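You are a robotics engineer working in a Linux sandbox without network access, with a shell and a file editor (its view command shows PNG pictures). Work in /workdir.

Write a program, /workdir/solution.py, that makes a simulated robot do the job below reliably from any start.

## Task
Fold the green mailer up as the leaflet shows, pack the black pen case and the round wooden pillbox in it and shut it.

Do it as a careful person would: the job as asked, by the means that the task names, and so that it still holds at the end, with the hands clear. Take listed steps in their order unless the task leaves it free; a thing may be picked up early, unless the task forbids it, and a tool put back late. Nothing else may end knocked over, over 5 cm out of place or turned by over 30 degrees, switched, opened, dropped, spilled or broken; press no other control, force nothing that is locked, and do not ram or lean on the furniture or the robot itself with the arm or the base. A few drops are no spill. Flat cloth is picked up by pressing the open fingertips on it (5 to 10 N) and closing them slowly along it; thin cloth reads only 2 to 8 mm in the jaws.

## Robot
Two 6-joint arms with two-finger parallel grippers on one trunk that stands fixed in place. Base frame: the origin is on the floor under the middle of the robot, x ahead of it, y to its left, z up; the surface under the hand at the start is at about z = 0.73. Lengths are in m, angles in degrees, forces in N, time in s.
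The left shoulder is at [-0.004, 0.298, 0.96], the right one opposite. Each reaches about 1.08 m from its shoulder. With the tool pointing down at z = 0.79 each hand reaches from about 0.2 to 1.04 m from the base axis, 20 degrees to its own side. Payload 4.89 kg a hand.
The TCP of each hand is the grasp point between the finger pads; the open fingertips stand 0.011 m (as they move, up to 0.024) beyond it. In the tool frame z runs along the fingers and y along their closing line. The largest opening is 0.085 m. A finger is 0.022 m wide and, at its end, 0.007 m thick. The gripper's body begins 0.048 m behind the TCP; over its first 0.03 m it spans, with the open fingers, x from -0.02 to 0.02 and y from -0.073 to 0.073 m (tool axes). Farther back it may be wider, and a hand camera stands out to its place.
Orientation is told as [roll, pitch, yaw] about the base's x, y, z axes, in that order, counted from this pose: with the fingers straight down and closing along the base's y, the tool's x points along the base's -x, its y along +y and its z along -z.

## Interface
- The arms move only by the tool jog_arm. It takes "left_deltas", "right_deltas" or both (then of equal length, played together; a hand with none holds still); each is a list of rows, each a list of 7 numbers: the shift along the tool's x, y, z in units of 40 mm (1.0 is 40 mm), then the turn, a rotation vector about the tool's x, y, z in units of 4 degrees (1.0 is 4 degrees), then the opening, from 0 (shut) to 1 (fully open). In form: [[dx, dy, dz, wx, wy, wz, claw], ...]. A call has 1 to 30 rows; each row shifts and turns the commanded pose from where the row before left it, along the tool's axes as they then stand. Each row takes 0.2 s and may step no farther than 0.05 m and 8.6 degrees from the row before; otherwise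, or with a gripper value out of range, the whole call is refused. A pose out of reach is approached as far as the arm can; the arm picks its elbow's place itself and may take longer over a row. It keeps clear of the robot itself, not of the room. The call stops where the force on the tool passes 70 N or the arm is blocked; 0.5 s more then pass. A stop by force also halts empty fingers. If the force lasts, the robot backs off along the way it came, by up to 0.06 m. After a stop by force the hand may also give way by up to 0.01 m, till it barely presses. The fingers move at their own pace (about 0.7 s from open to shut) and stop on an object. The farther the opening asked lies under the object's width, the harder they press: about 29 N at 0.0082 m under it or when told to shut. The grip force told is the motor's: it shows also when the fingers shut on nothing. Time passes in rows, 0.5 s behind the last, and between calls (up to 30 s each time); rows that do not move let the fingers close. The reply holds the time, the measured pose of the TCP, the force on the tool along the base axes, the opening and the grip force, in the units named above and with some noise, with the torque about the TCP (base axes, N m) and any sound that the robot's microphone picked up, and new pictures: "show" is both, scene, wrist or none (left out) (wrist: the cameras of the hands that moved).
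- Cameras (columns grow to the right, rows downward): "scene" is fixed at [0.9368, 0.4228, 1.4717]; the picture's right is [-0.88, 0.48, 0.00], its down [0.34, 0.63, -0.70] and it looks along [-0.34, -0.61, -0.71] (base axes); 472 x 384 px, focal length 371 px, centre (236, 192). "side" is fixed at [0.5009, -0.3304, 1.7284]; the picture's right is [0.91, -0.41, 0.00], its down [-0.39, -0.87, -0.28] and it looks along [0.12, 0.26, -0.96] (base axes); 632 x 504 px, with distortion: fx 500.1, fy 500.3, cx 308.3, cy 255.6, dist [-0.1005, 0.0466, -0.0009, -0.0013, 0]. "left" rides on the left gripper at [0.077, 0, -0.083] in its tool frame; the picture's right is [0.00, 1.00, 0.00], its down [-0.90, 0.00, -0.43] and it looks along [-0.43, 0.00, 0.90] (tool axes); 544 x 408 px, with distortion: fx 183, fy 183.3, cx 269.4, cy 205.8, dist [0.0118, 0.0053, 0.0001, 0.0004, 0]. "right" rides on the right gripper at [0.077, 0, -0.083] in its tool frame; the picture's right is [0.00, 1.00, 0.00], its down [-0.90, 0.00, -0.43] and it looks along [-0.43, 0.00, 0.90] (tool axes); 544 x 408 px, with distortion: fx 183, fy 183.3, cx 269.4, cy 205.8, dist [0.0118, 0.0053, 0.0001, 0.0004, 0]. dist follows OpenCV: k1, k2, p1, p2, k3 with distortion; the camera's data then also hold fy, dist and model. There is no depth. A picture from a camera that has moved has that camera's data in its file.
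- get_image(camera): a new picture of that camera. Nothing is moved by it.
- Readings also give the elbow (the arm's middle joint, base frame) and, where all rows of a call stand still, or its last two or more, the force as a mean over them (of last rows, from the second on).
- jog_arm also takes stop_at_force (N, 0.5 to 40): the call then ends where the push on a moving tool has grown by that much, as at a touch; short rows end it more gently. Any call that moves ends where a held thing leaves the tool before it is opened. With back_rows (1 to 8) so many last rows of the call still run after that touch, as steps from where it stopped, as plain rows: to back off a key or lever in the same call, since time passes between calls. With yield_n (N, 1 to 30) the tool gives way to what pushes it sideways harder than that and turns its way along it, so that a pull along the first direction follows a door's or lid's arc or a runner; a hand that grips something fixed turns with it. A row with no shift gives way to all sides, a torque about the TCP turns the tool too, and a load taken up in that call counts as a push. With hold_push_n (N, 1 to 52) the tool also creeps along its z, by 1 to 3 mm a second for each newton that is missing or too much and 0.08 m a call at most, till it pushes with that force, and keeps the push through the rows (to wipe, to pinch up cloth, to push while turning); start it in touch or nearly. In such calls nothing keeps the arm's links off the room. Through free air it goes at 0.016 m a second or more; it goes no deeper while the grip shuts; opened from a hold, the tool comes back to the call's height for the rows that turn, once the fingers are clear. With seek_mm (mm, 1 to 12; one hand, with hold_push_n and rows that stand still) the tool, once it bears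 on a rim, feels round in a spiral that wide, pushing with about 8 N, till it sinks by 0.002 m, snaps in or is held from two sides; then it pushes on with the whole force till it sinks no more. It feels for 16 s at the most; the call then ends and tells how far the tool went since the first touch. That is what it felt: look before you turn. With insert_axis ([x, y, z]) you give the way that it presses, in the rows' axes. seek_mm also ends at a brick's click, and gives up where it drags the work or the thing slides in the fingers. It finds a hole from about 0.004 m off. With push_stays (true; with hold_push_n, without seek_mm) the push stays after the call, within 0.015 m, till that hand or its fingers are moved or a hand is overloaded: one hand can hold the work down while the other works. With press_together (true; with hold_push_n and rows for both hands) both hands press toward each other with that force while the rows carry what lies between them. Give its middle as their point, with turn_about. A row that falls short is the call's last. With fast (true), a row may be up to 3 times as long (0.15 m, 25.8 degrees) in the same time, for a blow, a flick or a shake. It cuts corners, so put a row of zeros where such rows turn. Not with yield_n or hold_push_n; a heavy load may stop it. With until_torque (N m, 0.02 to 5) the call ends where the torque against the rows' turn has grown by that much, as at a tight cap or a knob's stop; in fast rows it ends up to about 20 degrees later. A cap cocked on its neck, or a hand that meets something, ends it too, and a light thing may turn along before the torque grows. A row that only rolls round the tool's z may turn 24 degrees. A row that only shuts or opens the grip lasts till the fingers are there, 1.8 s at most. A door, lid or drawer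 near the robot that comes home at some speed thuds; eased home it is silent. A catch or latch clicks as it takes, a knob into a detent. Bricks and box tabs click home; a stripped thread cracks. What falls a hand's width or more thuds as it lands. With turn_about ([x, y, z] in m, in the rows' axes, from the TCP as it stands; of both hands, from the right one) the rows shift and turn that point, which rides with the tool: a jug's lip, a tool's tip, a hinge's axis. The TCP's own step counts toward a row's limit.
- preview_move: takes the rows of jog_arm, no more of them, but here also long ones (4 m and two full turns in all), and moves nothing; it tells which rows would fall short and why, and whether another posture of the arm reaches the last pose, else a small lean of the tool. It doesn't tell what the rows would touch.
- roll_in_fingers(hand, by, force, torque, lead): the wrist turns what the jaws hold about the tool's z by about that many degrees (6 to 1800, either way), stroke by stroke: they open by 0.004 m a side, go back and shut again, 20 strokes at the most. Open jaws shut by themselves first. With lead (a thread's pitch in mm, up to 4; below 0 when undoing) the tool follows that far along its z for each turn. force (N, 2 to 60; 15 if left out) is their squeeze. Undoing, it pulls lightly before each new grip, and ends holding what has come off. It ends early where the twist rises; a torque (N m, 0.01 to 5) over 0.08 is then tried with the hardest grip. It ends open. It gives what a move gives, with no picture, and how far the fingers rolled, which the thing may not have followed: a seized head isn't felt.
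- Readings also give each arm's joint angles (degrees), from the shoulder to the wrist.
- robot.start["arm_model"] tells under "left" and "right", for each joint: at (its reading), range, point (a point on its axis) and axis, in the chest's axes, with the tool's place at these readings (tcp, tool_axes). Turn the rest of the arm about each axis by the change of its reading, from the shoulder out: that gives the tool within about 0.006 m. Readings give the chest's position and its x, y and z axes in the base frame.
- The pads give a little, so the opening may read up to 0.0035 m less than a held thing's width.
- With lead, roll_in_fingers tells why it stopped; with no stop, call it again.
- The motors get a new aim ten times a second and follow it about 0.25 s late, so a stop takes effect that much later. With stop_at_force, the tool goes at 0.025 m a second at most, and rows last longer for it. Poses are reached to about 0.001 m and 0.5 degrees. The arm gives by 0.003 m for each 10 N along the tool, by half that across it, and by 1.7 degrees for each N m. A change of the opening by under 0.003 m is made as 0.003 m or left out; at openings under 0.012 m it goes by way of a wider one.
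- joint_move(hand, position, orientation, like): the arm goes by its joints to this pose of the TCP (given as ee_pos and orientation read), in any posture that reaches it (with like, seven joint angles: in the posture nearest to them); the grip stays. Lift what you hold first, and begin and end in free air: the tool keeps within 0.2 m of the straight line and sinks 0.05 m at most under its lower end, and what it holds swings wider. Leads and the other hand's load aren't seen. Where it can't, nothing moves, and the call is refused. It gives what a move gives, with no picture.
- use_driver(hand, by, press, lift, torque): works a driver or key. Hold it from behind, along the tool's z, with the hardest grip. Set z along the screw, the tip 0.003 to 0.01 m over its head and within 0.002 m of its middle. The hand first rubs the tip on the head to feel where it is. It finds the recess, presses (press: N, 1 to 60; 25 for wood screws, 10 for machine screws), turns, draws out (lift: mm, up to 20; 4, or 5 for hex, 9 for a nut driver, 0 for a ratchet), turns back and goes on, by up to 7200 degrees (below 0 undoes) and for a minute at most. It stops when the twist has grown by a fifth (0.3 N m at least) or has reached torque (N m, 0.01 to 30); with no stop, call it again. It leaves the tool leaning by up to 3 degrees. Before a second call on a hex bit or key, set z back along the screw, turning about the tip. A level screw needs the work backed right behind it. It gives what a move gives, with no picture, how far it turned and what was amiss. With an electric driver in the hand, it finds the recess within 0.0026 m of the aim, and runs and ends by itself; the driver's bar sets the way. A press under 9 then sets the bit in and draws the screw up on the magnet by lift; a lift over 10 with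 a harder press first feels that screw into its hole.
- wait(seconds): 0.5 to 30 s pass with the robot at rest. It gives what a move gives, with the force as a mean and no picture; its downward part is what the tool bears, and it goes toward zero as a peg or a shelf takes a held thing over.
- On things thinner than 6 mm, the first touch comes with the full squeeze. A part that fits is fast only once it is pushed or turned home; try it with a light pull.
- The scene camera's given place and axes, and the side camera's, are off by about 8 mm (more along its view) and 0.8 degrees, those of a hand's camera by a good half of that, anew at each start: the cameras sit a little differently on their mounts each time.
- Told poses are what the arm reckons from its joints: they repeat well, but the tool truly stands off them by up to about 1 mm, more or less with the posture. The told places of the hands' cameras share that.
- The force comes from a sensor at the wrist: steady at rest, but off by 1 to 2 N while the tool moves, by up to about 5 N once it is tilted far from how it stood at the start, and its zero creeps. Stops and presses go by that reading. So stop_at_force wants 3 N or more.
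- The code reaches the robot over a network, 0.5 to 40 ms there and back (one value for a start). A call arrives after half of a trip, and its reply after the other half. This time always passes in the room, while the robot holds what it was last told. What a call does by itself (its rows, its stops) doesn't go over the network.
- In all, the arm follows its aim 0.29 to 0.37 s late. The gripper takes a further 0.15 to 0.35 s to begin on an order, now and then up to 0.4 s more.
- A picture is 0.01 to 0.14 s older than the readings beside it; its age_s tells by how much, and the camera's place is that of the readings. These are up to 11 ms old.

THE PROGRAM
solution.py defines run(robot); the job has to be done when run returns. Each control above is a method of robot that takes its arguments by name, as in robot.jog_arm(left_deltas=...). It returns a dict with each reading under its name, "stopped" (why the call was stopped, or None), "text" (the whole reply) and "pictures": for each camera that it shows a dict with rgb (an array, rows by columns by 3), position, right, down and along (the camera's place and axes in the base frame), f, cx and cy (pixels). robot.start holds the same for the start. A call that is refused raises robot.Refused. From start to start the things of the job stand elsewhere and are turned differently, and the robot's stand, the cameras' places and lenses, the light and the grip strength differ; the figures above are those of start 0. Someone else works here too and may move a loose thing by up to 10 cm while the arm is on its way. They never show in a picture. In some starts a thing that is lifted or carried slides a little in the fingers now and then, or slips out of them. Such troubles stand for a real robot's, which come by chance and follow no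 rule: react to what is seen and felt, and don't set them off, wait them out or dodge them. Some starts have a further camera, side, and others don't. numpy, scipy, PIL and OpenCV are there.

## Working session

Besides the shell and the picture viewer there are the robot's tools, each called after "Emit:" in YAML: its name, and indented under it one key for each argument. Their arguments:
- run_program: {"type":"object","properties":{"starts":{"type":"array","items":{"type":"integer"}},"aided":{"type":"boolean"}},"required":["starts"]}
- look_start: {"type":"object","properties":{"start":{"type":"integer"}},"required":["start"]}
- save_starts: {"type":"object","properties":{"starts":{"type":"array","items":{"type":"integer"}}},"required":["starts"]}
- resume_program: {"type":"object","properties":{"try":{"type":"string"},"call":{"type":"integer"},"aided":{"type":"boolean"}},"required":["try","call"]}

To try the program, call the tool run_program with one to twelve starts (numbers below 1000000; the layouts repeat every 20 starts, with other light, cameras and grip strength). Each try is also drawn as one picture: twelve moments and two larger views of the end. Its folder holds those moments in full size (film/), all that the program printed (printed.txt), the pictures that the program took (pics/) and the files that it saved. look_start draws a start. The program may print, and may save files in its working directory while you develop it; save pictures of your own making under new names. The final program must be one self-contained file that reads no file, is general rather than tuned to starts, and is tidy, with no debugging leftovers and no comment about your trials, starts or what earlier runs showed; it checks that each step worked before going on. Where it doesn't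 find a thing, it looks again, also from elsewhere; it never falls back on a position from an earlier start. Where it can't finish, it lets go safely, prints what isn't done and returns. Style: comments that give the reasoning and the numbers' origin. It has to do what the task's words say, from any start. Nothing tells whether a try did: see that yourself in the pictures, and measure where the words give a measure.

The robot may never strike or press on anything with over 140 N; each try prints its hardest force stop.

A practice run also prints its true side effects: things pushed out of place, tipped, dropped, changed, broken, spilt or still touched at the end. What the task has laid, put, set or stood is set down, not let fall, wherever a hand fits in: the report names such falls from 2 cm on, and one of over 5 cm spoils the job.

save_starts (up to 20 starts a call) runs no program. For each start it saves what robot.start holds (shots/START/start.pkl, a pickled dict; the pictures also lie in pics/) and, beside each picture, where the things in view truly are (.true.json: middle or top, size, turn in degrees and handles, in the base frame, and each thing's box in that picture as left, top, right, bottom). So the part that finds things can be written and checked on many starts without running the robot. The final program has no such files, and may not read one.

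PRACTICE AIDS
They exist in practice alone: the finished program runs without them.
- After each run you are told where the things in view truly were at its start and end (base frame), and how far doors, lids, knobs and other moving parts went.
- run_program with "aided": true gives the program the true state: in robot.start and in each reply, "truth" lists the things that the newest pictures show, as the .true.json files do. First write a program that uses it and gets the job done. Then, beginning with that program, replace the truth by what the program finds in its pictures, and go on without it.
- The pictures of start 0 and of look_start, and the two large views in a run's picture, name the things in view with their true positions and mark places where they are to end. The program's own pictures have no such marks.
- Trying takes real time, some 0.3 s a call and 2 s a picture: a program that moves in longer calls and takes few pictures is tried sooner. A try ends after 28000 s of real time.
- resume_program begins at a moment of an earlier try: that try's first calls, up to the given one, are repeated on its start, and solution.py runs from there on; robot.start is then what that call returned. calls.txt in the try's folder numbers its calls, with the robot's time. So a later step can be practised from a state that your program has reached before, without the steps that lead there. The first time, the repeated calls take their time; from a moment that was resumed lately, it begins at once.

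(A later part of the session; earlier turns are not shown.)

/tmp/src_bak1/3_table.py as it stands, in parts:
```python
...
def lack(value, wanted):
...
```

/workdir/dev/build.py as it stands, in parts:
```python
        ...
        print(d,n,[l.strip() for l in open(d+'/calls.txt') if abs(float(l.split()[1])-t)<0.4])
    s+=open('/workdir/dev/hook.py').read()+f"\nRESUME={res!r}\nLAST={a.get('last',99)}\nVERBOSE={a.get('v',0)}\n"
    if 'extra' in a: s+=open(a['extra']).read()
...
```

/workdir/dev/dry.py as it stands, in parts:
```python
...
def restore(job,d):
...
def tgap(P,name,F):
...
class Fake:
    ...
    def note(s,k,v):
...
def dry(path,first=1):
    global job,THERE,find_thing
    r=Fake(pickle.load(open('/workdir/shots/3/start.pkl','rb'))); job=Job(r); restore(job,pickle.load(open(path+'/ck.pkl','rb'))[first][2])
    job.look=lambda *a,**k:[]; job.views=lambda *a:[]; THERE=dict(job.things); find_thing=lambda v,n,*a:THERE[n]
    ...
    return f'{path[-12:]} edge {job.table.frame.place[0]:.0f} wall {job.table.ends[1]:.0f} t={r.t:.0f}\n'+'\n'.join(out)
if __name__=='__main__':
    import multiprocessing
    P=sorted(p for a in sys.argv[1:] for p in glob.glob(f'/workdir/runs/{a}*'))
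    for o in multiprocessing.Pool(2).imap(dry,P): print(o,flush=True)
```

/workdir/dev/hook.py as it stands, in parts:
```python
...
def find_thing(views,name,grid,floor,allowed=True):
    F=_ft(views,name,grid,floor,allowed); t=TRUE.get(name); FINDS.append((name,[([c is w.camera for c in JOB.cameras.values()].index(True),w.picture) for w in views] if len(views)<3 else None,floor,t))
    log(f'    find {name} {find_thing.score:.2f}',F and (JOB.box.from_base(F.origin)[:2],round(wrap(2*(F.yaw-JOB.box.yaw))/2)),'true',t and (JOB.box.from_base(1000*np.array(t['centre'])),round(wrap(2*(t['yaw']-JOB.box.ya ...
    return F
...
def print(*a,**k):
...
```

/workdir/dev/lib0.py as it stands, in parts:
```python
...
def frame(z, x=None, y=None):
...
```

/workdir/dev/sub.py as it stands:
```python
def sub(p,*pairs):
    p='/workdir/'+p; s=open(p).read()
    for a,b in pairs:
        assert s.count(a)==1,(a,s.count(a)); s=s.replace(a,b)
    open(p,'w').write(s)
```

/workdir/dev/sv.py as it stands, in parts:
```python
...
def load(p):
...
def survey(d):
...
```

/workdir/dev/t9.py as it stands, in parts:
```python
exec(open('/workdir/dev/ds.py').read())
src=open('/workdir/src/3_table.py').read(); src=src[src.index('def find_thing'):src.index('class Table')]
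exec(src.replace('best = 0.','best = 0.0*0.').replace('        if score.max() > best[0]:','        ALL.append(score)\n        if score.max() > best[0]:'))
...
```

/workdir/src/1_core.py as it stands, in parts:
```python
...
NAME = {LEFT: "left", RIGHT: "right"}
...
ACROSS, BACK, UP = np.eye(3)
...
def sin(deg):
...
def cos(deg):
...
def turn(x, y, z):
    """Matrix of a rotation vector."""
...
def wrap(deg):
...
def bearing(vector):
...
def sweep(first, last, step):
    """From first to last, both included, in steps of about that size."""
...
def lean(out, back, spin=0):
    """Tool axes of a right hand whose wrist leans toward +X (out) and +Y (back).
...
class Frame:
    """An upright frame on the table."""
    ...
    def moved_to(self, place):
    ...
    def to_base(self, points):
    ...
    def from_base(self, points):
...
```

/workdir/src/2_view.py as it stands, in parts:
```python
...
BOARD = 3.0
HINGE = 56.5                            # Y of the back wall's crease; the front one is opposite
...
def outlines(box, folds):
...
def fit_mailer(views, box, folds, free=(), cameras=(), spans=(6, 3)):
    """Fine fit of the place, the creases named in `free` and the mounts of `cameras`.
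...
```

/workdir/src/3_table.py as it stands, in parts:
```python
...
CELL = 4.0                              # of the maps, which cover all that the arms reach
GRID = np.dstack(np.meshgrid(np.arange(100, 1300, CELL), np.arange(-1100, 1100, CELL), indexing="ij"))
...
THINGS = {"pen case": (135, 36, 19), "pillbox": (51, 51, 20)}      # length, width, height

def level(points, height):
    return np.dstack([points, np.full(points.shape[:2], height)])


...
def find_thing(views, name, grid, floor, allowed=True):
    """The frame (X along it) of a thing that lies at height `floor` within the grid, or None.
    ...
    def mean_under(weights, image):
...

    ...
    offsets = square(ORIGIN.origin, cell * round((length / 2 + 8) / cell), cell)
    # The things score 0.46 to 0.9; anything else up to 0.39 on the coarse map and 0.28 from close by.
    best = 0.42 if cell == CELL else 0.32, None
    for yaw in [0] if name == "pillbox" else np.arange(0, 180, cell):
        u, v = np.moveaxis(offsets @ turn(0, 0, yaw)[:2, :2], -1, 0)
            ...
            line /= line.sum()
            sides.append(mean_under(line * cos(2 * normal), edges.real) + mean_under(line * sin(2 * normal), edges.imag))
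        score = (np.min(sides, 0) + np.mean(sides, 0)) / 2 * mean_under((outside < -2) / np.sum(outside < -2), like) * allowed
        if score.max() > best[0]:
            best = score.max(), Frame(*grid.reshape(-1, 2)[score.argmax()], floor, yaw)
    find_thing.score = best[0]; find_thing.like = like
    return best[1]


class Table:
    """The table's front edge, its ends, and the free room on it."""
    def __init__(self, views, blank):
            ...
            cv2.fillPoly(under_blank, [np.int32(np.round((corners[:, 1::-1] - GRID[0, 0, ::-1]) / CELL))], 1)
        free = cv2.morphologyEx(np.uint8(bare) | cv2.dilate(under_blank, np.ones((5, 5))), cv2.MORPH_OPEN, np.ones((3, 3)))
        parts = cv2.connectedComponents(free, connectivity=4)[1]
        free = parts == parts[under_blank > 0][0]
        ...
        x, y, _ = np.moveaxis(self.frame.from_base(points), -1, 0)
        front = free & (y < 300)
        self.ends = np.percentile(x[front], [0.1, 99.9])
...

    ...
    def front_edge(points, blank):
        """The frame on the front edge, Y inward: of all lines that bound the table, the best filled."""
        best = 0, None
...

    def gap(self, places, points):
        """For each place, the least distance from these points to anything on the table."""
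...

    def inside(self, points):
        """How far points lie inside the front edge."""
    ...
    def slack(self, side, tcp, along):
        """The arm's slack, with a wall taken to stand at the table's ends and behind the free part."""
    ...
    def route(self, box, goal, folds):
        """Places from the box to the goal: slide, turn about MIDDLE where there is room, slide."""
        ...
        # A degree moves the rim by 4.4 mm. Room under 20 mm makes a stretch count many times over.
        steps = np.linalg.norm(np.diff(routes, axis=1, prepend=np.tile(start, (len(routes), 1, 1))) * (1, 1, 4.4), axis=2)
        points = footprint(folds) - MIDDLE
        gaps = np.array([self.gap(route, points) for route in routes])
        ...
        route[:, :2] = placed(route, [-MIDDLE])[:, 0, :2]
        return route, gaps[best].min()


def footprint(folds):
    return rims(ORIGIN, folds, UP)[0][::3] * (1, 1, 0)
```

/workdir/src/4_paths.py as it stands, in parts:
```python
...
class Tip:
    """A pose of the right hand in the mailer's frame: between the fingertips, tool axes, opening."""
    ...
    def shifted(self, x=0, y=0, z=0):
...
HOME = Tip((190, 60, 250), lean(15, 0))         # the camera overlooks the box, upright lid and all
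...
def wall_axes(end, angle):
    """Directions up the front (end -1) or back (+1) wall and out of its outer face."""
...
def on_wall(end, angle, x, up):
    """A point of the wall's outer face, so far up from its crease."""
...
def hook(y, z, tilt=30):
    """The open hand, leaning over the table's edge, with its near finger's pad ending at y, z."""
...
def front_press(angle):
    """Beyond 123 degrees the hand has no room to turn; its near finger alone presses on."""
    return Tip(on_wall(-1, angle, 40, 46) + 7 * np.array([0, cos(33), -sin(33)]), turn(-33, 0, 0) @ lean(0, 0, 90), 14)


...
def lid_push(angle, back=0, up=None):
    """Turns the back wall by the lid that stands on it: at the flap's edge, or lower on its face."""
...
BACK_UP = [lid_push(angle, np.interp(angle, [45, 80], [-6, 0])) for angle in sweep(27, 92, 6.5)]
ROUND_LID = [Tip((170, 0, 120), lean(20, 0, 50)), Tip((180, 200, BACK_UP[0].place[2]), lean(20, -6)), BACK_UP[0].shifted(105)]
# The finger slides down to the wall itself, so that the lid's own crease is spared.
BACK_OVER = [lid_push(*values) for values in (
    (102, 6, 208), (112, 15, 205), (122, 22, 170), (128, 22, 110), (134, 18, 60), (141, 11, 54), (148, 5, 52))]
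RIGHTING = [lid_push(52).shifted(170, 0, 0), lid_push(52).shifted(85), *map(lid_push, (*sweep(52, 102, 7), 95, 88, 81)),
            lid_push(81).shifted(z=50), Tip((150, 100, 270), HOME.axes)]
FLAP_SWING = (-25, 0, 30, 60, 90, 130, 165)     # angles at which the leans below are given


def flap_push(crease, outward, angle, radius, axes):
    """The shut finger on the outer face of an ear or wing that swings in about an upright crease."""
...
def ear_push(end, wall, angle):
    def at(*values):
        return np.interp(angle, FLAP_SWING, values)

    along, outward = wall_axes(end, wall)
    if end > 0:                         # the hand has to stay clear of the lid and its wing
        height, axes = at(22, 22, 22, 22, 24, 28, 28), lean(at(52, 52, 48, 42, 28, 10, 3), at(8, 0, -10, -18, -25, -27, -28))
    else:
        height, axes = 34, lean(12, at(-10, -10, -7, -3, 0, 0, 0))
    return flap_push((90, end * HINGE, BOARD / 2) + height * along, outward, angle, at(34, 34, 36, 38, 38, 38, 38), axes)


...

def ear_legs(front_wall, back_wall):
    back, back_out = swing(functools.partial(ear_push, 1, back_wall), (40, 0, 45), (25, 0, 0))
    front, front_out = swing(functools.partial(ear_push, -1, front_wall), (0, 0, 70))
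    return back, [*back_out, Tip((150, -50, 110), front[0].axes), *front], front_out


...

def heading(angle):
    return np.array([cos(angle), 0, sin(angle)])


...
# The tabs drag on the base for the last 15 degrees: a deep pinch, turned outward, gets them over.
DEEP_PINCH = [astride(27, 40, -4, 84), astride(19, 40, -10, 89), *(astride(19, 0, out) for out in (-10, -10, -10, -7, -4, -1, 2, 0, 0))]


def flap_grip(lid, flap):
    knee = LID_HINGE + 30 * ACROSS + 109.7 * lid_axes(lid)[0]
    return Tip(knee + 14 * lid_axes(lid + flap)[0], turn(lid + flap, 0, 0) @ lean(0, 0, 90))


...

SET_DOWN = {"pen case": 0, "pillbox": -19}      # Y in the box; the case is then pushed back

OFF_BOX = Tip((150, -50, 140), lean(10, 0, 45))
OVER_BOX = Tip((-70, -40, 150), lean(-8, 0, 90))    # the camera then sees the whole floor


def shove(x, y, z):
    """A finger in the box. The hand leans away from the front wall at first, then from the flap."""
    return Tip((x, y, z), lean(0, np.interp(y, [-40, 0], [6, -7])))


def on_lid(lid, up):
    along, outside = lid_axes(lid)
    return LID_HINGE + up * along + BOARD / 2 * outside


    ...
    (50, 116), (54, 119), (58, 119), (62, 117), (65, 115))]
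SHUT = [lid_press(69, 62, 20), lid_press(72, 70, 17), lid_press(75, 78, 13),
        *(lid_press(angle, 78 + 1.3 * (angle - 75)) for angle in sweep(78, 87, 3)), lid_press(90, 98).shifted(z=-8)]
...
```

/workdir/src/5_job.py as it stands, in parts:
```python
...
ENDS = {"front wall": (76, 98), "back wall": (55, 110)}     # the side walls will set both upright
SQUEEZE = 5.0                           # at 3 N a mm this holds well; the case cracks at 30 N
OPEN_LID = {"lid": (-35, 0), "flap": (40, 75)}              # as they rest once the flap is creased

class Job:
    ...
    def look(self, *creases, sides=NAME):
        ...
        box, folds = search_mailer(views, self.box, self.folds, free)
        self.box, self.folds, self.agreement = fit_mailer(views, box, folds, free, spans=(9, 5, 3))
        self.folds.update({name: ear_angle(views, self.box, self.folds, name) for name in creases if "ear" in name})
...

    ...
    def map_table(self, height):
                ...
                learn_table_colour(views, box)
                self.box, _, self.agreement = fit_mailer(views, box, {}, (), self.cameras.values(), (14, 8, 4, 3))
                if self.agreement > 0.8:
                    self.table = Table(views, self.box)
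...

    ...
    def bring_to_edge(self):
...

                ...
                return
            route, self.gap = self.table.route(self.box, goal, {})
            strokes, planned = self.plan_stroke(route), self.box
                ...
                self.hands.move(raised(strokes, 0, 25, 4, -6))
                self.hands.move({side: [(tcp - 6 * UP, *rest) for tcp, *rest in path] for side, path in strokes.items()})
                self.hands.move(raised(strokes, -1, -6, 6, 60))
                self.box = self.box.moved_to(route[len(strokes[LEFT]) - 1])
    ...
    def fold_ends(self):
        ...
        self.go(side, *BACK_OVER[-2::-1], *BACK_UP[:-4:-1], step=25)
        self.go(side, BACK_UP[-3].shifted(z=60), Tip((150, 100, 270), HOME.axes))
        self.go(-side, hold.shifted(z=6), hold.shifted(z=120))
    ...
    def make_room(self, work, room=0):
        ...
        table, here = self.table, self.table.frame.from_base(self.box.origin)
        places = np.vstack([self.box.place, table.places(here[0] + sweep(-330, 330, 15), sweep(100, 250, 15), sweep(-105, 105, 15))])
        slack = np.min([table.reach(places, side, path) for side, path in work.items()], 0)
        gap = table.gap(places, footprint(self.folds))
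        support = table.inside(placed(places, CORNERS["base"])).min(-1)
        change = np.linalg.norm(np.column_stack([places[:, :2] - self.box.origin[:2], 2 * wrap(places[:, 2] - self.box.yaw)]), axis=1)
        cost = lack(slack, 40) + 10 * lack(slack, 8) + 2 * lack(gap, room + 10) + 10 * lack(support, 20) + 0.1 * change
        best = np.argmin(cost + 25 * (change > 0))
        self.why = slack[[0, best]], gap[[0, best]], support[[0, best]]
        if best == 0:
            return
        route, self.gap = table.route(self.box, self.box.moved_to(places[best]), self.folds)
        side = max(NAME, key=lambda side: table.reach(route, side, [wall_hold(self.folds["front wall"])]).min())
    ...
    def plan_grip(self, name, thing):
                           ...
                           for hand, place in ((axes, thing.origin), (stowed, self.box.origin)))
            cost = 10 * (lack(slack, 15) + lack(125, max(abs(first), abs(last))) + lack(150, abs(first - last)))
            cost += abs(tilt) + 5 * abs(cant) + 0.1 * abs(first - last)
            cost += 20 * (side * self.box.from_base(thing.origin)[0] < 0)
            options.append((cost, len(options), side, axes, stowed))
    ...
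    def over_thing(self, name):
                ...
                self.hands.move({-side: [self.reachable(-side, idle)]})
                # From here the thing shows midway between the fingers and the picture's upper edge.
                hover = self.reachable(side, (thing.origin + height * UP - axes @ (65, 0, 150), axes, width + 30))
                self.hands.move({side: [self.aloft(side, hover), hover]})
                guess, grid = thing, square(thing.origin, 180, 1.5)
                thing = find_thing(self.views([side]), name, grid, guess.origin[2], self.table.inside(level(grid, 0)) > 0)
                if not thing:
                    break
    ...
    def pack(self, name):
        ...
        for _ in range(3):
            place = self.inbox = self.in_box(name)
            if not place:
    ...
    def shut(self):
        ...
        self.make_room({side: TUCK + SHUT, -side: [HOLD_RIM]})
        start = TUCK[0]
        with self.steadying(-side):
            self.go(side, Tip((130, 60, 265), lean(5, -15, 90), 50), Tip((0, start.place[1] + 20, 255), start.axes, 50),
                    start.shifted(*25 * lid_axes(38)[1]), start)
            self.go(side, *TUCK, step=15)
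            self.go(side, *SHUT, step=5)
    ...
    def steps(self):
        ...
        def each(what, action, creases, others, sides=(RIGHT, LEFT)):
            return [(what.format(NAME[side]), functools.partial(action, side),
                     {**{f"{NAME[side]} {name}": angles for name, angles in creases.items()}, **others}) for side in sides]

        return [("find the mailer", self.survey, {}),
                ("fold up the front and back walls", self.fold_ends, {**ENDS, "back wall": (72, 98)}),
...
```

```bash
cd /workdir && cat > /tmp/ed.py <<'E'
exec(open('/workdir/dev/sub.py').read())
sub('src/3_table.py',
('''    # The things score 0.46 to 0.9; anything else up to 0.39 on the coarse map and 0.28 from close by.
    best = 0.42 if cell == CELL else 0.32, None
''','''    # A dark edge or corner has the colour and two sides of the four, which scores a quarter. On the
    # coarse map the rims of shadows count as edges too, so more is asked there.
    best = 0.42 if cell == CELL else 0.32, None
'''),
('''            sides.append(mean_under(line * cos(2 * normal), edges.real) + mean_under(line * sin(2 * normal), edges.imag))
        score = (np.min(sides, 0) + np.mean(sides, 0)) / 2 * mean_under((outside < -2) / np.sum(outside < -2), like) * allowed
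''','''            sides.append(mean_under(line * cos(2 * normal), edges.real)
                         + mean_under(line * sin(2 * normal), edges.imag))
        top = outside < -2
        score = (np.min(sides, 0) + np.mean(sides, 0)) / 2 * mean_under(top / top.sum(), like) * allowed
'''),
('''    find_thing.score = best[0]; find_thing.like = like
''',''),
('''        free = cv2.morphologyEx(np.uint8(bare) | cv2.dilate(under_blank, np.ones((5, 5))), cv2.MORPH_OPEN, np.ones((3, 3)))
''','''        free = np.uint8(bare) | cv2.dilate(under_blank, np.ones((5, 5)))
        free = cv2.morphologyEx(free, cv2.MORPH_OPEN, np.ones((3, 3)))
'''),
('''        steps = np.linalg.norm(np.diff(routes, axis=1, prepend=np.tile(start, (len(routes), 1, 1))) * (1, 1, 4.4), axis=2)
''','''        steps = np.diff(routes, axis=1, prepend=np.tile(start, (len(routes), 1, 1)))
        steps = np.linalg.norm(steps * (1, 1, 4.4), axis=2)
'''),
('return route, gaps[best].min()','return route'),
('''def footprint(folds):
''','''def footprint(folds):
    """Points round the mailer's shadow on the table, in its own frame."""
'''),
('''def level(points, height):
''','''def level(points, height):
    """A 2-d array of (x, y) as points at one height."""
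'''),
)
sub('src/4_paths.py',
('''    return Tip(on_wall(-1, angle, 40, 46) + 7 * np.array([0, cos(33), -sin(33)]), turn(-33, 0, 0) @ lean(0, 0, 90), 14)
''','''    place = on_wall(-1, angle, 40, 46) + 7 * np.array([0, cos(33), -sin(33)])
    return Tip(place, turn(-33, 0, 0) @ lean(0, 0, 90), 14)
'''),
('''ROUND_LID = [Tip((170, 0, 120), lean(20, 0, 50)), Tip((180, 200, BACK_UP[0].place[2]), lean(20, -6)), BACK_UP[0].shifted(105)]
''','''ROUND_LID = [Tip((170, 0, 120), lean(20, 0, 50)), Tip((180, 200, BACK_UP[0].place[2]), lean(20, -6)),
             BACK_UP[0].shifted(105)]
'''),
('''RIGHTING = [lid_push(52).shifted(170, 0, 0), lid_push(52).shifted(85), *map(lid_push, (*sweep(52, 102, 7), 95, 88, 81)),
            lid_push(81).shifted(z=50), Tip((150, 100, 270), HOME.axes)]
FLAP_SWING = (-25, 0, 30, 60, 90, 130, 165)     # angles at which the leans below are given
''','''OFF_LID = Tip((150, 100, 270), HOME.axes)
RIGHTING = [lid_push(52).shifted(170), lid_push(52).shifted(85), *map(lid_push, (*sweep(52, 102, 7), 95, 88, 81)),
            lid_push(81).shifted(z=50), OFF_LID]


def along_swing(angle, *values):
    """A value for an ear or wing at this angle, from seven given along its swing."""
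    return np.interp(angle, (-25, 0, 30, 60, 90, 130, 165), values)
'''),
('''    def at(*values):
        return np.interp(angle, FLAP_SWING, values)

    along, outward = wall_axes(end, wall)
    if end > 0:                         # the hand has to stay clear of the lid and its wing
        height, axes = at(22, 22, 22, 22, 24, 28, 28), lean(at(52, 52, 48, 42, 28, 10, 3), at(8, 0, -10, -18, -25, -27, -28))
    else:
        height, axes = 34, lean(12, at(-10, -10, -7, -3, 0, 0, 0))
    return flap_push((90, end * HINGE, BOARD / 2) + height * along, outward, angle, at(34, 34, 36, 38, 38, 38, 38), axes)
''','''    """The finger on the front (end -1) or back (+1) ear, whose wall stands at `wall` degrees."""
    at = functools.partial(along_swing, angle)
    along, outward = wall_axes(end, wall)
    if end > 0:                         # the hand has to stay clear of the lid and its wing
        height = at(22, 22, 22, 22, 24, 28, 28)
        axes = lean(at(52, 52, 48, 42, 28, 10, 3), at(8, 0, -10, -18, -25, -27, -28))
    else:
        height, axes = 34, lean(12, at(-10, -10, -7, -3, 0, 0, 0))
    crease = (90, end * HINGE, BOARD / 2) + height * along
    return flap_push(crease, outward, angle, at(34, 34, 36, 38, 38, 38, 38), axes)
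'''),
('''    def at(*values):
        return np.interp(angle, FLAP_SWING, values)

    axes = lean(at(45''','''    """The finger on a wing, leaning out and then forward so that the hand clears the lid."""
    at = functools.partial(along_swing, angle)
    axes = lean(at(45'''),
('''def ear_legs(front_wall, back_wall):
''','''def ear_legs(front_wall, back_wall):
    """Back ear in; out again and front ear in; out again."""
'''),
('''def heading(angle):
''','''def heading(angle):
    """Direction across a side wall that is folded so far."""
'''),
('''DEEP_PINCH = [astride(27, 40, -4, 84), astride(19, 40, -10, 89), *(astride(19, 0, out) for out in (-10, -10, -10, -7, -4, -1, 2, 0, 0))]
''','''DEEP_PINCH = [astride(27, 40, -4, 84), astride(19, 40, -10, 89),
              *(astride(19, 0, out) for out in (-10, -10, -10, -7, -4, -1, 2, 0, 0))]
'''),
('''def flap_grip(lid, flap):
''','''def flap_grip(lid, flap):
    """Pinches the flap from above its edge, down to 14 mm from its crease."""
'''),
('''def on_lid(lid, up):
''','''def on_lid(lid, up):
    """A point of the lid's outer face, so far from its hinge."""
'''),
('''OFF_BOX = Tip(''','''OFF_BOX = Tip('''),
('''def shove(x, y, z):
''','''def box_gap(points):
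    """The least distance from these points to the open box: its body, and its lid with the wings."""
    blocks = ((-97, -60, 0), (97, 60, 68)), ((-85, 0, 0), (85, 110, 220))
    return min(np.linalg.norm(points - np.clip(points, *block), axis=1).min() for block in blocks)


def shove(x, y, z):
'''),
('''SET_DOWN = {"pen case": 0, "pillbox": -19}      # Y in the box; the case is then pushed back

''','''SET_DOWN = {"pen case": 0, "pillbox": -19}      # Y in the box; the case is then pushed back
HOVER = np.array([-65, 0, -150])                # from here (tool axes) a thing shows clear of the fingers
# Corners of the open fingers, their links and the camera, in the tool's axes.
HAND = np.array([(x, y * k, z) for k in (-1, 1) for x, y, z in (
    (11, 50, 11), (-11, 50, 11), (20, 73, -48), (-20, 73, -48), (105, 20, -83))])
'''),
)
sub('src/5_job.py',
('''SQUEEZE = 5.0                           # at 3 N a mm this holds well; the case cracks at 30 N
''','''SQUEEZE = 5.0                           # about 11 N: the full 29 N would spoil the thin plastic case
'''),
('self.box, self.folds, self.agreement = fit_mailer','self.box, self.folds, _ = fit_mailer'),
('''self.box, _, self.agreement = fit_mailer(views, box, {}, (), self.cameras.values(), (14, 8, 4, 3))
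                if self.agreement > 0.8:''','''self.box, _, agreement = fit_mailer(views, box, {}, (), self.cameras.values(), (14, 8, 4, 3))
                if agreement > 0.8:'''),
('route, self.gap = self.table.route(self.box, goal, {})','route = self.table.route(self.box, goal, {})'),
('route, self.gap = table.route(','route = table.route('),
('''        self.why = slack[[0, best]], gap[[0, best]], support[[0, best]]
''',''),
('place = self.inbox = self.in_box(name)','place = self.in_box(name)'),
('''                self.hands.move({side: [(tcp - 6 * UP, *rest) for tcp, *rest in path] for side, path in strokes.items()})
''','''                self.hands.move({side: [(tcp - 6 * UP, *rest) for tcp, *rest in strokes[side]] for side in NAME})
'''),
('self.go(side, BACK_UP[-3].shifted(z=60), Tip((150, 100, 270), HOME.axes))','self.go(side, BACK_UP[-3].shifted(z=60), OFF_LID)'),
('''        places = np.vstack([self.box.place, table.places(here[0] + sweep(-330, 330, 15), sweep(100, 250, 15), sweep(-105, 105, 15))])
''','''        others = table.places(here[0] + sweep(-330, 330, 15), sweep(100, 250, 15), sweep(-105, 105, 15))
        places = np.vstack([self.box.place, others])
'''),
('''        change = np.linalg.norm(np.column_stack([places[:, :2] - self.box.origin[:2], 2 * wrap(places[:, 2] - self.box.yaw)]), axis=1)
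        cost = lack(slack, 40) + 10 * lack(slack, 8) + 2 * lack(gap, room + 10) + 10 * lack(support, 20) + 0.1 * change
        best = np.argmin(cost + 25 * (change > 0))
''','''        shift = np.linalg.norm(places[:, :2] - self.box.origin[:2], axis=1)
        change = np.hypot(shift, 2 * wrap(places[:, 2] - self.box.yaw))
        # Margins that are only welcome cost 1 or 2 a mm, those that are needed 10.
        cost = lack(slack, 40) + 10 * lack(slack, 8) + 2 * lack(gap, room + 10) + 10 * lack(support, 20)
        best = np.argmin(cost + 0.1 * change + 25 * (change > 0))
'''),
('''            cost = 10 * (lack(slack, 15) + lack(125, max(abs(first), abs(last))) + lack(150, abs(first - last)))
            cost += abs(tilt) + 5 * abs(cant) + 0.1 * abs(first - last)
''','''            # A thing that has been moved or dropped may lie close to the box.
            gap = box_gap(self.box.from_base(thing.origin + 20 * UP + np.vstack([HAND, HAND + HOVER]) @ axes.T))
            cost = 10 * (lack(slack, 15) + lack(125, max(abs(first), abs(last))) + lack(150, abs(first - last)))
            cost += 30 * lack(gap, 10) + abs(tilt) + 5 * abs(cant) + 0.1 * abs(first - last)
'''),
('''                # From here the thing shows midway between the fingers and the picture's upper edge.
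                hover = self.reachable(side, (thing.origin + height * UP - axes @ (65, 0, 150), axes, width + 30))
''','''                hover = self.reachable(side, (thing.origin + height * UP + axes @ HOVER, axes, width + 30))
'''),
('''                thing = find_thing(self.views([side]), name, grid, guess.origin[2], self.table.inside(level(grid, 0)) > 0)
''','''                on_table = self.table.inside(level(grid, 0)) > 0
                thing = find_thing(self.views([side]), name, grid, guess.origin[2], on_table)
'''),
('''            self.go(side, Tip((130, 60, 265), lean(5, -15, 90), 50), Tip((0, start.place[1] + 20, 255), start.axes, 50),
                    start.shifted(*25 * lid_axes(38)[1]), start)
''','''            above = Tip((0, start.place[1] + 20, 255), start.axes, 50)
            self.go(side, Tip((130, 60, 265), lean(5, -15, 90), 50), above, start.shifted(*25 * lid_axes(38)[1]), start)
'''),
('''            return [(what.format(NAME[side]), functools.partial(action, side),
                     {**{f"{NAME[side]} {name}": angles for name, angles in creases.items()}, **others}) for side in sides]
''','''            return [(what.format(NAME[side]), functools.partial(action, side),
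                     {**{f"{NAME[side]} {name}": angles for name, angles in creases.items()}, **others})
                    for side in sides]
'''),
)
sub('dev/hook.py',("{find_thing.score:.2f}",""))
E
python /tmp/ed.py && awk 'length>118{print FILENAME":"FNR": "length}' src/*.py
```

```text
src/5_job.py:582: 120
```

```bash
cd /workdir && python - <<'E'
exec(open('/workdir/dev/sub.py').read())
sub('src/5_job.py',('''            above = Tip((0, start.place[1] + 20, 255), start.axes, 50)
            self.go(side, Tip((130, 60, 265), lean(5, -15, 90), 50), above, start.shifted(*25 * lid_axes(38)[1]), start)
''','''            self.go(side, Tip((130, 60, 265), lean(5, -15, 90), 50), Tip((0, start.place[1] + 20, 255), start.axes, 50),
                    start.shifted(*25 * lid_axes(38)[1]), start)
'''),
('''        start = TUCK[0]
''',''),
('''            self.go(side, Tip((130, 60, 265), lean(5, -15, 90), 50), Tip((0, start.place[1] + 20, 255), start.axes, 50),
                    start.shifted(*25 * lid_axes(38)[1]), start)
''','''            self.go(side, *ONTO_LID)
'''))
sub('src/4_paths.py',('''SHUT = [lid_press(69''','''ONTO_LID = [Tip((130, 60, 265), lean(5, -15, 90), 50), Tip((0, TUCK[0].place[1] + 20, 255), TUCK[0].axes, 50),
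            TUCK[0].shifted(*25 * lid_axes(38)[1]), TUCK[0]]
SHUT = [lid_press(69'''))
E
cat > dev/mc.py <<'E'
# Monte-Carlo layouts for the kinematic dry run: mc.py first count
import sys; sys.argv,ARGS=sys.argv[:1],sys.argv[1:]
exec(open('/workdir/dev/dry.py').read().split("if __name__")[0].replace("restore(job,pickle.load(open(path+'/ck.pkl','rb'))[first][2])","restore(job,path[1]); path=path[0]"))
_route=Table.route
def route(self,box,goal,folds):
    r=_route(self,box,goal,folds); g=self.gap(r,footprint(folds)).min()
    if g<5: job.robot.note('ROUTE',g)
    return r
Table.route=route
P=sorted(p for a in '049 050_start126 050_start128 052 053 046_start120'.split() for p in glob.glob(f'/workdir/runs/{a}*'))
def body(name,F):
    l,w,h=THINGS[name]; Q=F.from_base(level(GRID,730))
    return np.maximum(np.hypot(Q[...,0],Q[...,1])-w/2,0) if name=='pillbox' else np.hypot(np.maximum(abs(Q[...,0])-l/2,0),np.maximum(abs(Q[...,1])-w/2,0))
def make(seed):
    g=np.random.default_rng(seed); p=P[seed%len(P)]; d=pickle.load(open(p+'/ck.pkl','rb'))[1][2]
    T=Table.__new__(Table); T.frame=Frame(*d['table'][0][1:]); T.ends,T.depth=d['table'][1:3]
    free=d['table'][3]>0; old={n:Frame(*v[1:]) for n,v in d['things'].items()}; b0=Frame(*d['box'][1:])
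    x,y,_=np.moveaxis(T.frame.from_base(level(GRID,730)),-1,0)
    for n,F in old.items(): free|=(body(n,F)<25)&(x<T.ends[1])&(x>T.ends[0])&(y>0)
    def gaps(free): return CELL*(cv2.distanceTransform(np.uint8(free),cv2.DIST_L2,5)-cv2.distanceTransform(np.uint8(~free),cv2.DIST_L2,5))
    T.gaps=gaps(free); fp=footprint({})
    for k in range(100000):
        yaw=g.uniform(-180,180) if g.random()<0.4 else T.frame.yaw+g.uniform(-30,30)
        c=b0.origin[:2]+g.uniform(-70,70,2); b=Frame(*c,b0.origin[2],yaw); pts=b.to_base(fp)
        if T.gap(b.place,fp)<10 or T.inside(pts).min()<5: continue
        th={n:Frame(*F.origin[:2]+g.uniform(-90,90,2),F.origin[2],g.uniform(0,180)*(n!='pillbox')) for n,F in old.items()}
        if np.linalg.norm(th['pillbox'].origin-th['pen case'].origin)<112: continue
        dense=np.vstack([pts,b.to_base([[0,0,0]])])
        if any(tgap(dense,n,F)<25 or np.linalg.norm(F.origin-b.origin)<200 or T.inside(F.origin)<40 or np.linalg.norm(F.origin[:2])>1000 for n,F in th.items()): continue
        B=[body(n,F)<=0 for n,F in th.items()]
        if any(T.gaps[m].min()<15 for m in B): continue
        break
    for n,F in th.items(): free&=body(n,F)>3
    d=dict(d,box=('F',*b.origin,b.yaw),things={n:('F',*F.origin,F.yaw) for n,F in th.items()},table=(*d['table'][:3],gaps(free),d['table'][4]))
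    return f'{seed}:{p[-3:]}',d
def one(seed):
    try: o=dry(make(seed))
    except Exception: return f'{seed} EXC '+traceback.format_exc()[-300:]
    import re
    bad=[l for l in o.split('\n')[1:] if 'FAIL' in l or re.search(r':(-\d+|[0-2])@',l)]
    return (o.split('\n')[0]+'\n'+'\n'.join(bad)) if bad and not V else o if V else ''
V=len(ARGS)>2
if __name__=='__main__':
    import multiprocessing
    for o in multiprocessing.Pool(2).imap(one,range(int(ARGS[0]),int(ARGS[0])+int(ARGS[1]))):
        if o: print(o,flush=True)
E
time python dev/mc.py 0 40
```

```text
0:120 edge 414 wall 635 t=457
  1: (156, 88, 0) roles 1,1 ROUTE:-12@[256, 183]
  2: (96, 160, 15) ROUTE:-4@[340, 322]
12:132 edge 523 wall 629 t=427
  1: (37, 88, 0) roles 1,1 ROUTE:-8@[256, 183]
20:120 edge 414 wall 635 t=458
  1: (156, 88, 0) roles 1,1 ROUTE:-12@[256, 183]
  2: (96, 160, 15) ROUTE:-4@[340, 322]
32:132 edge 523 wall 629 t=440
  1: (7, 88, 0) roles 1,1 ROUTE:-12@[256, 183]
  2: (7, 100, 0) ROUTE:-4@[340, 322]
39:138 edge 388 wall 837 t=508
  9: rstraight:-13@[520, 500]
real	2m49.426s
user	5m10.226s
sys	0m12.241s
```

```bash
cd /workdir && sed -n '500p;520p' src/5_job.py && cat > /tmp/mcv.py <<'E'
import sys; S=[int(a) for a in sys.argv[1:]]; sys.argv=['x']
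exec(open('/workdir/dev/mc.py').read().split("if __name__=='__main__':\n    import multiprocessing\n    for")[0])
ims=[]
for seed in S:
    tag,d=make(seed); job=Job(Fake(pickle.load(open('/workdir/shots/3/start.pkl','rb')))); restore(job,d)
    goal=job.plan_edge_place(); r=_route(job.table,job.box,goal,{})
    im=np.dstack([np.uint8(job.table.gaps>0)*200]*3); im=cv2.resize(im,None,fx=2,fy=2,interpolation=cv2.INTER_NEAREST)
    px=lambda p:np.int32((p[...,1::-1]-GRID[0,0,::-1])/CELL*2)
    G=job.table.gap(r,footprint({}))
    for pl,c in ((job.box.place,(0,160,0)),(r[G.argmin()],(0,0,255)),(goal.place,(255,0,0))):
        for o in outlines(job.box.moved_to(pl),{}): cv2.polylines(im,[px(o)],True,c,1)
    print(seed,job.box.place,goal.place,G.min(),{k:v.place for k,v in job.things.items()})
    ims.append(im[40:520,150:850][::-1,::-1])
cv2.imwrite('/tmp/mc.png',np.vstack([np.hstack(ims[i:i+2]) for i in range(0,len(ims),2)]))
E
python /tmp/mcv.py 0 20 12 32
```

```text
            free = move(*poses, carrying=True, **options)
        carry(*way)
0 [583.  -2. -90.] [ 514. -117.  -86.] -12.0 {'pen case': array([ 745., -351.,  136.]), 'pillbox': array([ 544., -371.,    0.])}
20 [602. -55. -83.] [ 514. -117.  -86.] -12.0 {'pen case': array([ 714., -383.,  158.]), 'pillbox': array([ 589., -412.,    0.])}
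12 [702.   1. -75.] [613.  -1. -87.] -8.0 {'pen case': array([ 586., -261.,  147.]), 'pillbox': array([ 696., -317.,    0.])}
32 [695.  61. -83.] [611.  29. -87.] -12.0 {'pen case': array([ 691., -323.,   98.]), 'pillbox': array([ 849., -240.,    0.])}
```

View /tmp/mc.png

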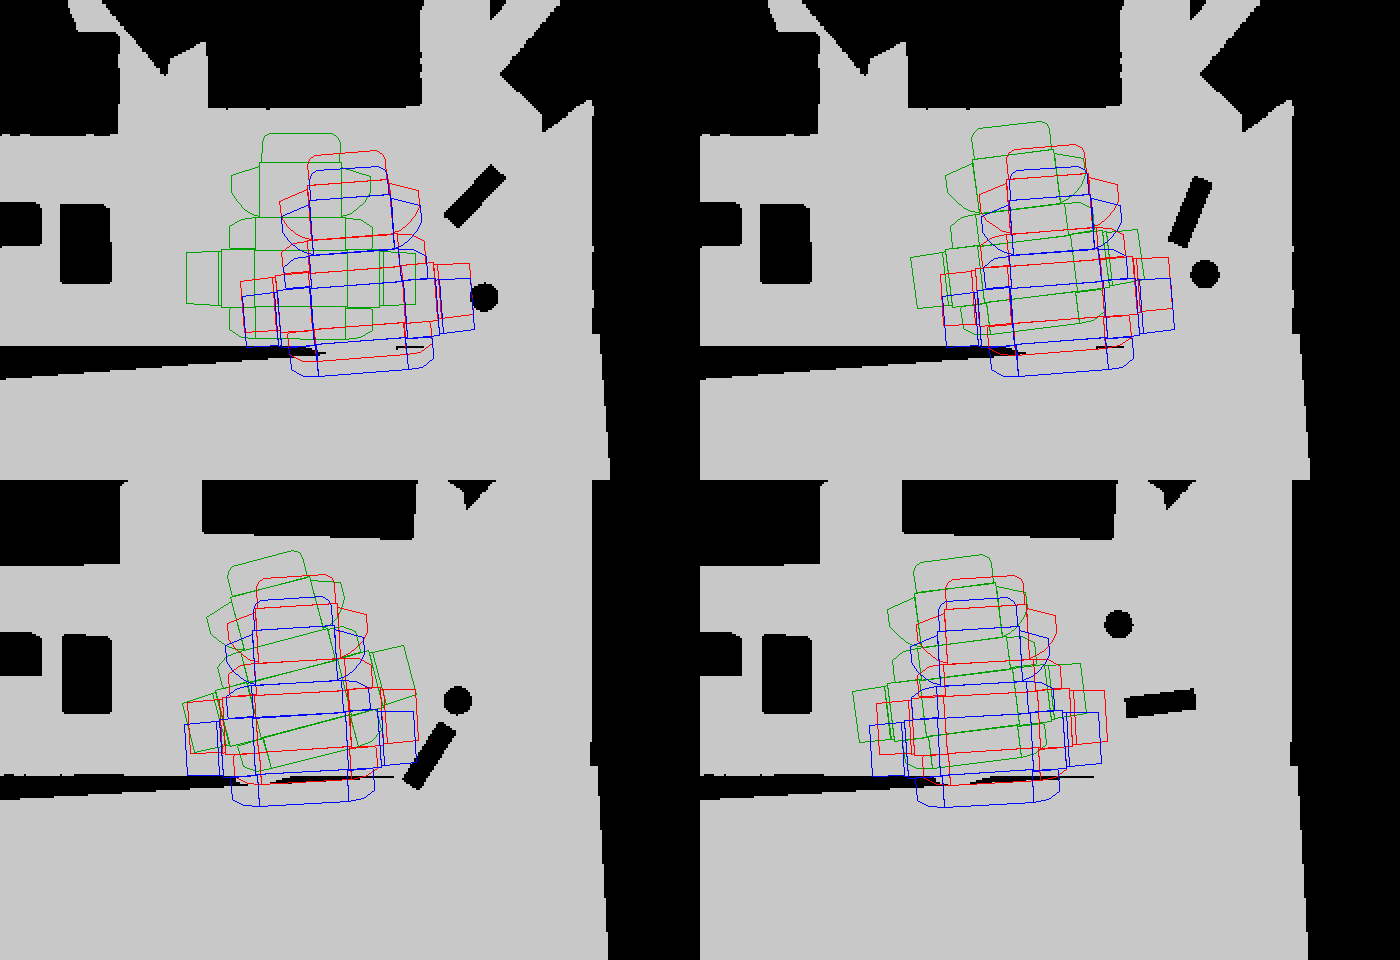

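```bash
cd /workdir && cat dev/sv.py; for f in runs/049* runs/05[0-3]* runs/046_start120; do echo -n "${f#runs/} "; grep -h '^  table' $f/log.txt | cut -c1-60; done
```

```text
# offline survey from a run's saved pictures
import pickle,sys,time,glob,json,resource,os
for f in sorted(glob.glob('/workdir/src/[0-9]_*.py')): exec(compile(open(f).read(),f,'exec'))
np.set_printoptions(precision=1,suppress=True,linewidth=220)
def load(p):
    d=json.load(open(p[:-4]+'.json')); d['rgb']=cv2.imread(p)[:,:,::-1].copy(); return d
def survey(d):
    cams={s:Camera() for s in NAME}; P=[p for p in sorted(glob.glob(d+'/pics/*.png')) if '/000_' not in p][:6]
    views=[View(load(p),cams[LEFT if 'left' in os.path.basename(p) else RIGHT],0) for p in P]
    box=find_blank(views,730); learn_table_colour(views,box); box,_,q=fit_mailer(views,box,{},(),cams.values(),(14,8,4,3))
    return views,cams,box
if __name__=='__main__':
    d=glob.glob(f'/workdir/runs/{sys.argv[1]}*')[0]; views,cams,box=survey(d)
    job=Job.__new__(Job); job.box=box; job.folds={}; job.table=Table(views,box)
    def mem(tag,t=[time.time()]): print(tag,resource.getrusage(0).ru_maxrss//1024,'MB',round(time.time()-t[0],1),'s',flush=True)
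    mem('table'); goal=job.plan_edge_place(); mem('goal'); print(box.place,goal.place,job.opener,job.creaser)
    route,gap=job.table.route(box,goal,{}); mem('route'); print(len(route),gap)
    s=job.plan_stroke(route); mem('stroke'); print(len(s[1]))
049_start117   table [433.   17.4 -87.7] [-910.   609.5] 482 mounts [ 4.5
049_start119   table [296.9  -1.7 -90.3] [-827.2  581.7] 455 mounts [ 1.5
049_start122   table [496.9  -2.1 -90.2] [-740.   581.5] 460 mounts [ 3.2
049_start124   table [448.6   1.8 -89.8] [-765.2  638.7] 658 mounts [-5.2
050_start121   table [447.1  -0.7 -90.1] [-729.1  687. ] 477 mounts [-0.7
050_start123   table [548.   -0.3 -90. ] [-768.3  631.6] 480 mounts [ 2.6
050_start125   table [499.8  -0.2 -90. ] [-764.2  635.8] 436 mounts [-0.9
050_start126   table [396.7  -1.5 -90.2] [-694.   582.1] 455 mounts [ 1.7
050_start127   table [495.7  -3.3 -90.4] [-820.5  579.9] 456 mounts [-1.8
050_start128   table [447.5  -0.5 -90.1] [-820.5  583.4] 472 mounts [ 2.6
051_start121 052_start123   table [548.   -0.3 -90. ] [-764.3  631.7] 480 mounts [ 2.6
052_start127   table [495.5  -3.3 -90.4] [-823.3  580. ] 456 mounts [-2. 
052_start129   table [547.9   0.2 -90. ] [-819.7  588.3] 464 mounts [-5.6
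052_start130   table [447.9   0.3 -90. ] [-623.7  684.3] 464 mounts [2.1 
052_start131   table [447.    0.8 -89.9] [-718.8  689.2] 637 mounts [-1.7
052_start132   table [522.9  30.8 -86.6] [-945.9  628.6] 489 mounts [-0.3
053_start121   table [447.   -0.7 -90.1] [-729.   683.9] 477 mounts [-0.6
053_start125   table [499.8  -0.2 -90. ] [-764.3  631.8] 436 mounts [-1. 
053_start133   table [449.3   2.1 -89.7] [-821.1  587. ] 459 mounts [-5.6
053_start134   table [445.2   2.8 -89.6] [-780.2  640. ] 483 mounts [-2.1
053_start135   table [495.4  -1.2 -90.1] [-729.4  586.5] 460 mounts [-1.3
053_start136   table [446.7  -0.8 -90.1] [-820.9  583. ] 453 mounts [  2.
053_start138   table [388.2 387.7 -45. ] [-571.8  836.7] 436 mounts [ 4.1
046_start120   table [414.4  31.7 -85.6] [-891.1  635.1] 485 mounts [ -2.
```

```bash
cd /workdir && cat > /tmp/ev.py <<'E'
import sys; A=sys.argv[1:]; sys.argv=['x']
exec(open('/workdir/dev/sv.py').read().split("if __name__")[0])
ims=[]
for a in A:
    d=glob.glob(f'/workdir/runs/{a}*')[0]; views,cams,box=survey(d)
    got={}; fe=Table.front_edge
    def spy(p,b): got['p']=p; return fe(p,b)
    Table.front_edge=staticmethod(spy); T=Table(views,box); Table.front_edge=staticmethod(fe)
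    im=np.zeros((*GRID.shape[:2],3),np.uint8); c=np.int32(np.round((got['p'][:,:2]-GRID[0,0])/CELL)); im[c[:,0],c[:,1]]=200
    px=lambda p:np.int32((p[...,1::-1]-GRID[0,0,::-1])/CELL)
    cv2.polylines(im,[px(T.frame.to_base([[T.ends[0],0,0],[T.ends[1],0,0],[T.ends[1],T.depth,0],[T.ends[0],T.depth,0]]))],True,(0,0,255))
    print(a,T.frame.place,T.ends,T.depth); ims.append(im[::-1,::-1])
cv2.imwrite('/tmp/mc.png',np.vstack([np.hstack(ims[i:i+2]) for i in range(0,len(ims),2)]))
E
python /tmp/ev.py 049_start117 052_start132 046_start120 053_start136
```

```text
049_start117 [433.   17.4 -87.7] [-910.   609.5] 482.04397651147235
052_start132 [522.9  30.8 -86.6] [-945.9  628.6] 488.61125572156385
046_start120 [414.4  31.7 -85.6] [-891.1  635.1] 485.4635043436803
053_start136 [446.7  -0.8 -90.1] [-820.9  583. ] 453.14171378553306
```

View /tmp/mc.png

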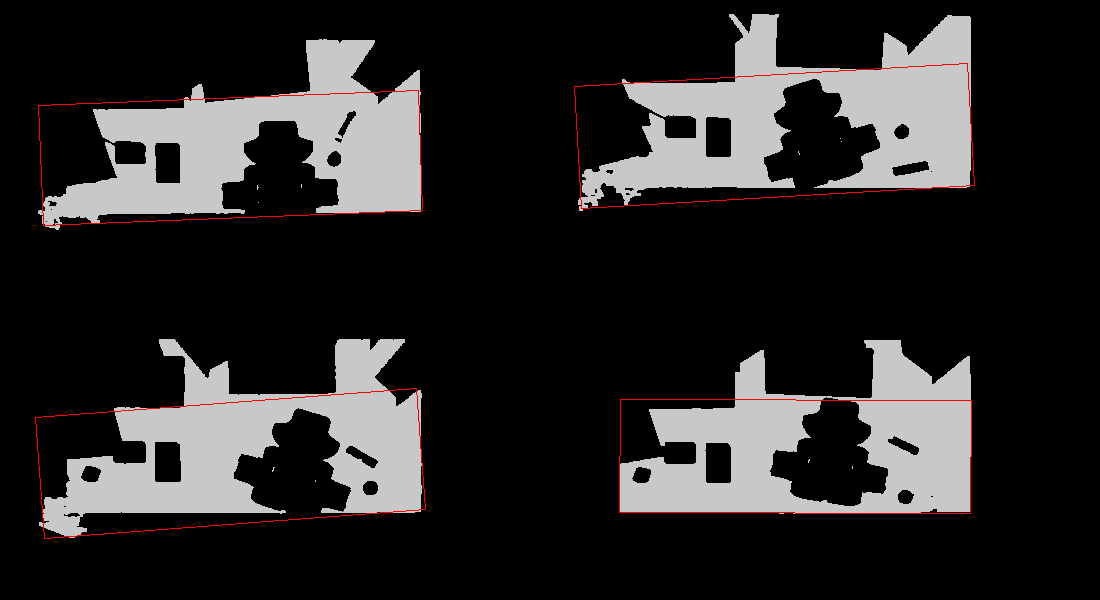

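```bash
cd /workdir && python - <<'E'
exec(open('/workdir/dev/sub.py').read())
s=open('src/3_table.py').read()
a=s.index('        """The frame on the front edge, Y inward'); b=s.index('    def gap(self')
sub('src/3_table.py',(s[a:b],'''        """The frame on the front edge, Y inward: the line before the blank along which most table begins.

        Counting both sides of each line keeps patches of floor in the table's colour from swaying it.
        """
        best = 0, None
        for yaw in bearing(blank.origin) - 90 + sweep(-60, 60, 0.25):
            inward = np.array([-sin(yaw), cos(yaw)])
            lines = np.arange(blank.origin[:2] @ inward, 0, -1)
            counts = np.searchsorted(np.sort(points[:, :2] @ inward), np.add.outer(lines, (-12, 0, 12)))
            gain = counts @ (1, -2, 1)
            if gain.max() > best[0]:
                best = gain.max(), Frame(*lines[gain.argmax()] * inward, blank.origin[2], yaw)
        return best[1]

'''),('front = free & (y < 300)','front = free & (y > 0) & (y < 300)'))
E
cat > /tmp/ev2.py <<'E'
import sys; A=sys.argv[1:]; sys.argv=['x']
exec(open('/workdir/dev/sv.py').read().split("if __name__")[0])
def one(d):
    views,cams,box=survey(d); t=time.time(); T=Table(views,box); t=time.time()-t
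    ck=pickle.load(open(d+'/ck.pkl','rb')); o=ck[1][2]['table']; O=Frame(*o[0][1:])
    p=box.origin-T.inside(box.origin)*T.frame.axes[:,1]
    ck[1][2]['table']=(('F',*T.frame.origin.tolist(),float(T.frame.yaw)),T.ends,T.depth,np.int8(np.clip(T.gaps,-100,100)),T.top)
    os.makedirs('/tmp/ck/'+d[-12:],exist_ok=True); pickle.dump({1:ck[1]},open('/tmp/ck/'+d[-12:]+'/ck.pkl','wb'))
    return f'{d[-12:]} at blank {p[:2]} yaw {T.frame.yaw:.2f} vs old {O.from_base(p)[1]:.1f} {O.yaw:.2f} ends {T.ends} {T.depth:.0f} {t:.1f}s'
import multiprocessing
P=sorted(p for a in A for p in glob.glob(f'/workdir/runs/{a}*'))
for o in multiprocessing.Pool(2).imap(one,P): print(o,flush=True)
E
python /tmp/ev2.py 049 050_start126 050_start128 052 053 046_start120
```

```text
046_start120 at blank [445.4 -70.5] yaw -90.13 vs old 23.1 -85.63 ends [-917.   582.9] 463 0.3s
049_start117 at blank [446.3 -22.7] yaw -89.71 vs old 11.7 -87.71 ends [-920.7  587.3] 569 0.2s
049_start119 at blank [296.   58.4] yaw -90.32 vs old -1.3 -90.32 ends [-827.2  581.8] 456 0.3s
049_start122 at blank [495.  -69.3] yaw -90.24 vs old -1.6 -90.24 ends [-740.8  581.5] 461 0.2s
049_start124 at blank [ 446.9 -199.7] yaw -89.76 vs old -2.5 -89.76 ends [-765.2  638.7] 661 0.3s
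050_start126 at blank [394.7 -32.2] yaw -90.22 vs old -1.9 -90.22 ends [-694.   582.1] 457 0.2s
050_start128 at blank [446.9  40.2] yaw -89.82 vs old -0.6 -90.07 ends [-818.3  586.1] 473 0.3s
052_start123 at blank [547.    2.7] yaw -90.03 vs old -1.0 -90.03 ends [-764.3  631.7] 481 0.3s
052_start127 at blank [495.2 -63.1] yaw -90.13 vs old 0.2 -90.38 ends [-821.1  582.6] 457 0.4s
052_start129 at blank [546. -48.] yaw -90.22 vs old -1.9 -89.97 ends [-822.7  585.3] 465 0.3s
052_start130 at blank [ 447.6 -144. ] yaw -89.96 vs old -0.4 -89.96 ends [-623.7  684.4] 464 0.3s
052_start131 at blank [446.9 -75.1] yaw -89.89 vs old -0.3 -89.89 ends [-718.8  689.2] 637 0.2s
052_start132 at blank [545.7  10.7] yaw -90.13 vs old 21.6 -86.63 ends [-961.4  582.4] 466 0.3s
053_start121 at blank [446.5 -61.8] yaw -90.09 vs old -0.4 -90.09 ends [-729.   684.3] 477 0.3s
053_start125 at blank [499.5 -78.1] yaw -90.02 vs old -0.2 -90.02 ends [-764.3  631.8] 436 0.3s
053_start133 at blank [448.8 -43.2] yaw -89.73 vs old -0.7 -89.73 ends [-821.1  587. ] 459 0.2s
053_start134 at blank [ 445.  -112.2] yaw -89.90 vs old -0.9 -89.65 ends [-782.9  637.2] 487 0.3s
053_start135 at blank [495.2  47.5] yaw -89.89 vs old -0.3 -90.14 ends [-726.9  589.4] 461 0.2s
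053_start136 at blank [447.5 -20.1] yaw -89.85 vs old 0.8 -90.10 ends [-818.6  585.7] 452 0.2s
053_start138 at blank [623.  148.4] yaw -45.04 vs old -2.9 -45.04 ends [-571.8  836.7] 439 0.3s
```

```bash
cd /workdir && sed -i "s#^P=sorted.*#P=sorted(glob.glob('/tmp/ck/*'))#" dev/mc.py && mkdir -p dev/ck && cp -r /tmp/ck/* dev/ck/ && sed -i "s#/tmp/ck/#/workdir/dev/ck/#" dev/mc.py && python /tmp/mcv.py 39 39 && python dev/mc.py 39 1 v; (python dev/mc.py 40 200 > /tmp/mc_out.txt 2>&1 &) ; python dev/build.py final
```

```text
39 [689. 299. -31.] [644. 252. -45.] 11.2 {'pen case': array([966., -91.,  44.]), 'pillbox': array([934., 115.,   0.])}
39 [689. 299. -31.] [644. 252. -45.] 11.2 {'pen case': array([966., -91.,  44.]), 'pillbox': array([934., 115.,   0.])}
39:138 edge 386 wall 837 t=507
  1: (277, 88, 0) roles 1,-1 
  2: (277, 130, -45) 
  3: (277, 130, -15) 
  4: (202, 100, -15) 
  6: (202, 130, -45) 
  7: (202, 130, -15) 
  9: rstraight:-6@[520, 500]
built 1561
```

```bash
sleep 575; cat /tmp/mc_out.txt
```

```text
79:138 edge 386 wall 837 t=509
  10: lstraight:-5@[520, 500]
88:127 edge 495 wall 583 t=413
  9: wall:-19@[559, 509]
139:138 edge 386 wall 837 t=510
  10: lstraight:0@[520, 500]
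154:125 edge 500 wall 632 t=413
  9: wall:-8@[559, 509]
179:138 edge 386 wall 837 t=505
  9: rik:-214@[520, 500] rstraight:-10@[520, 500]
```

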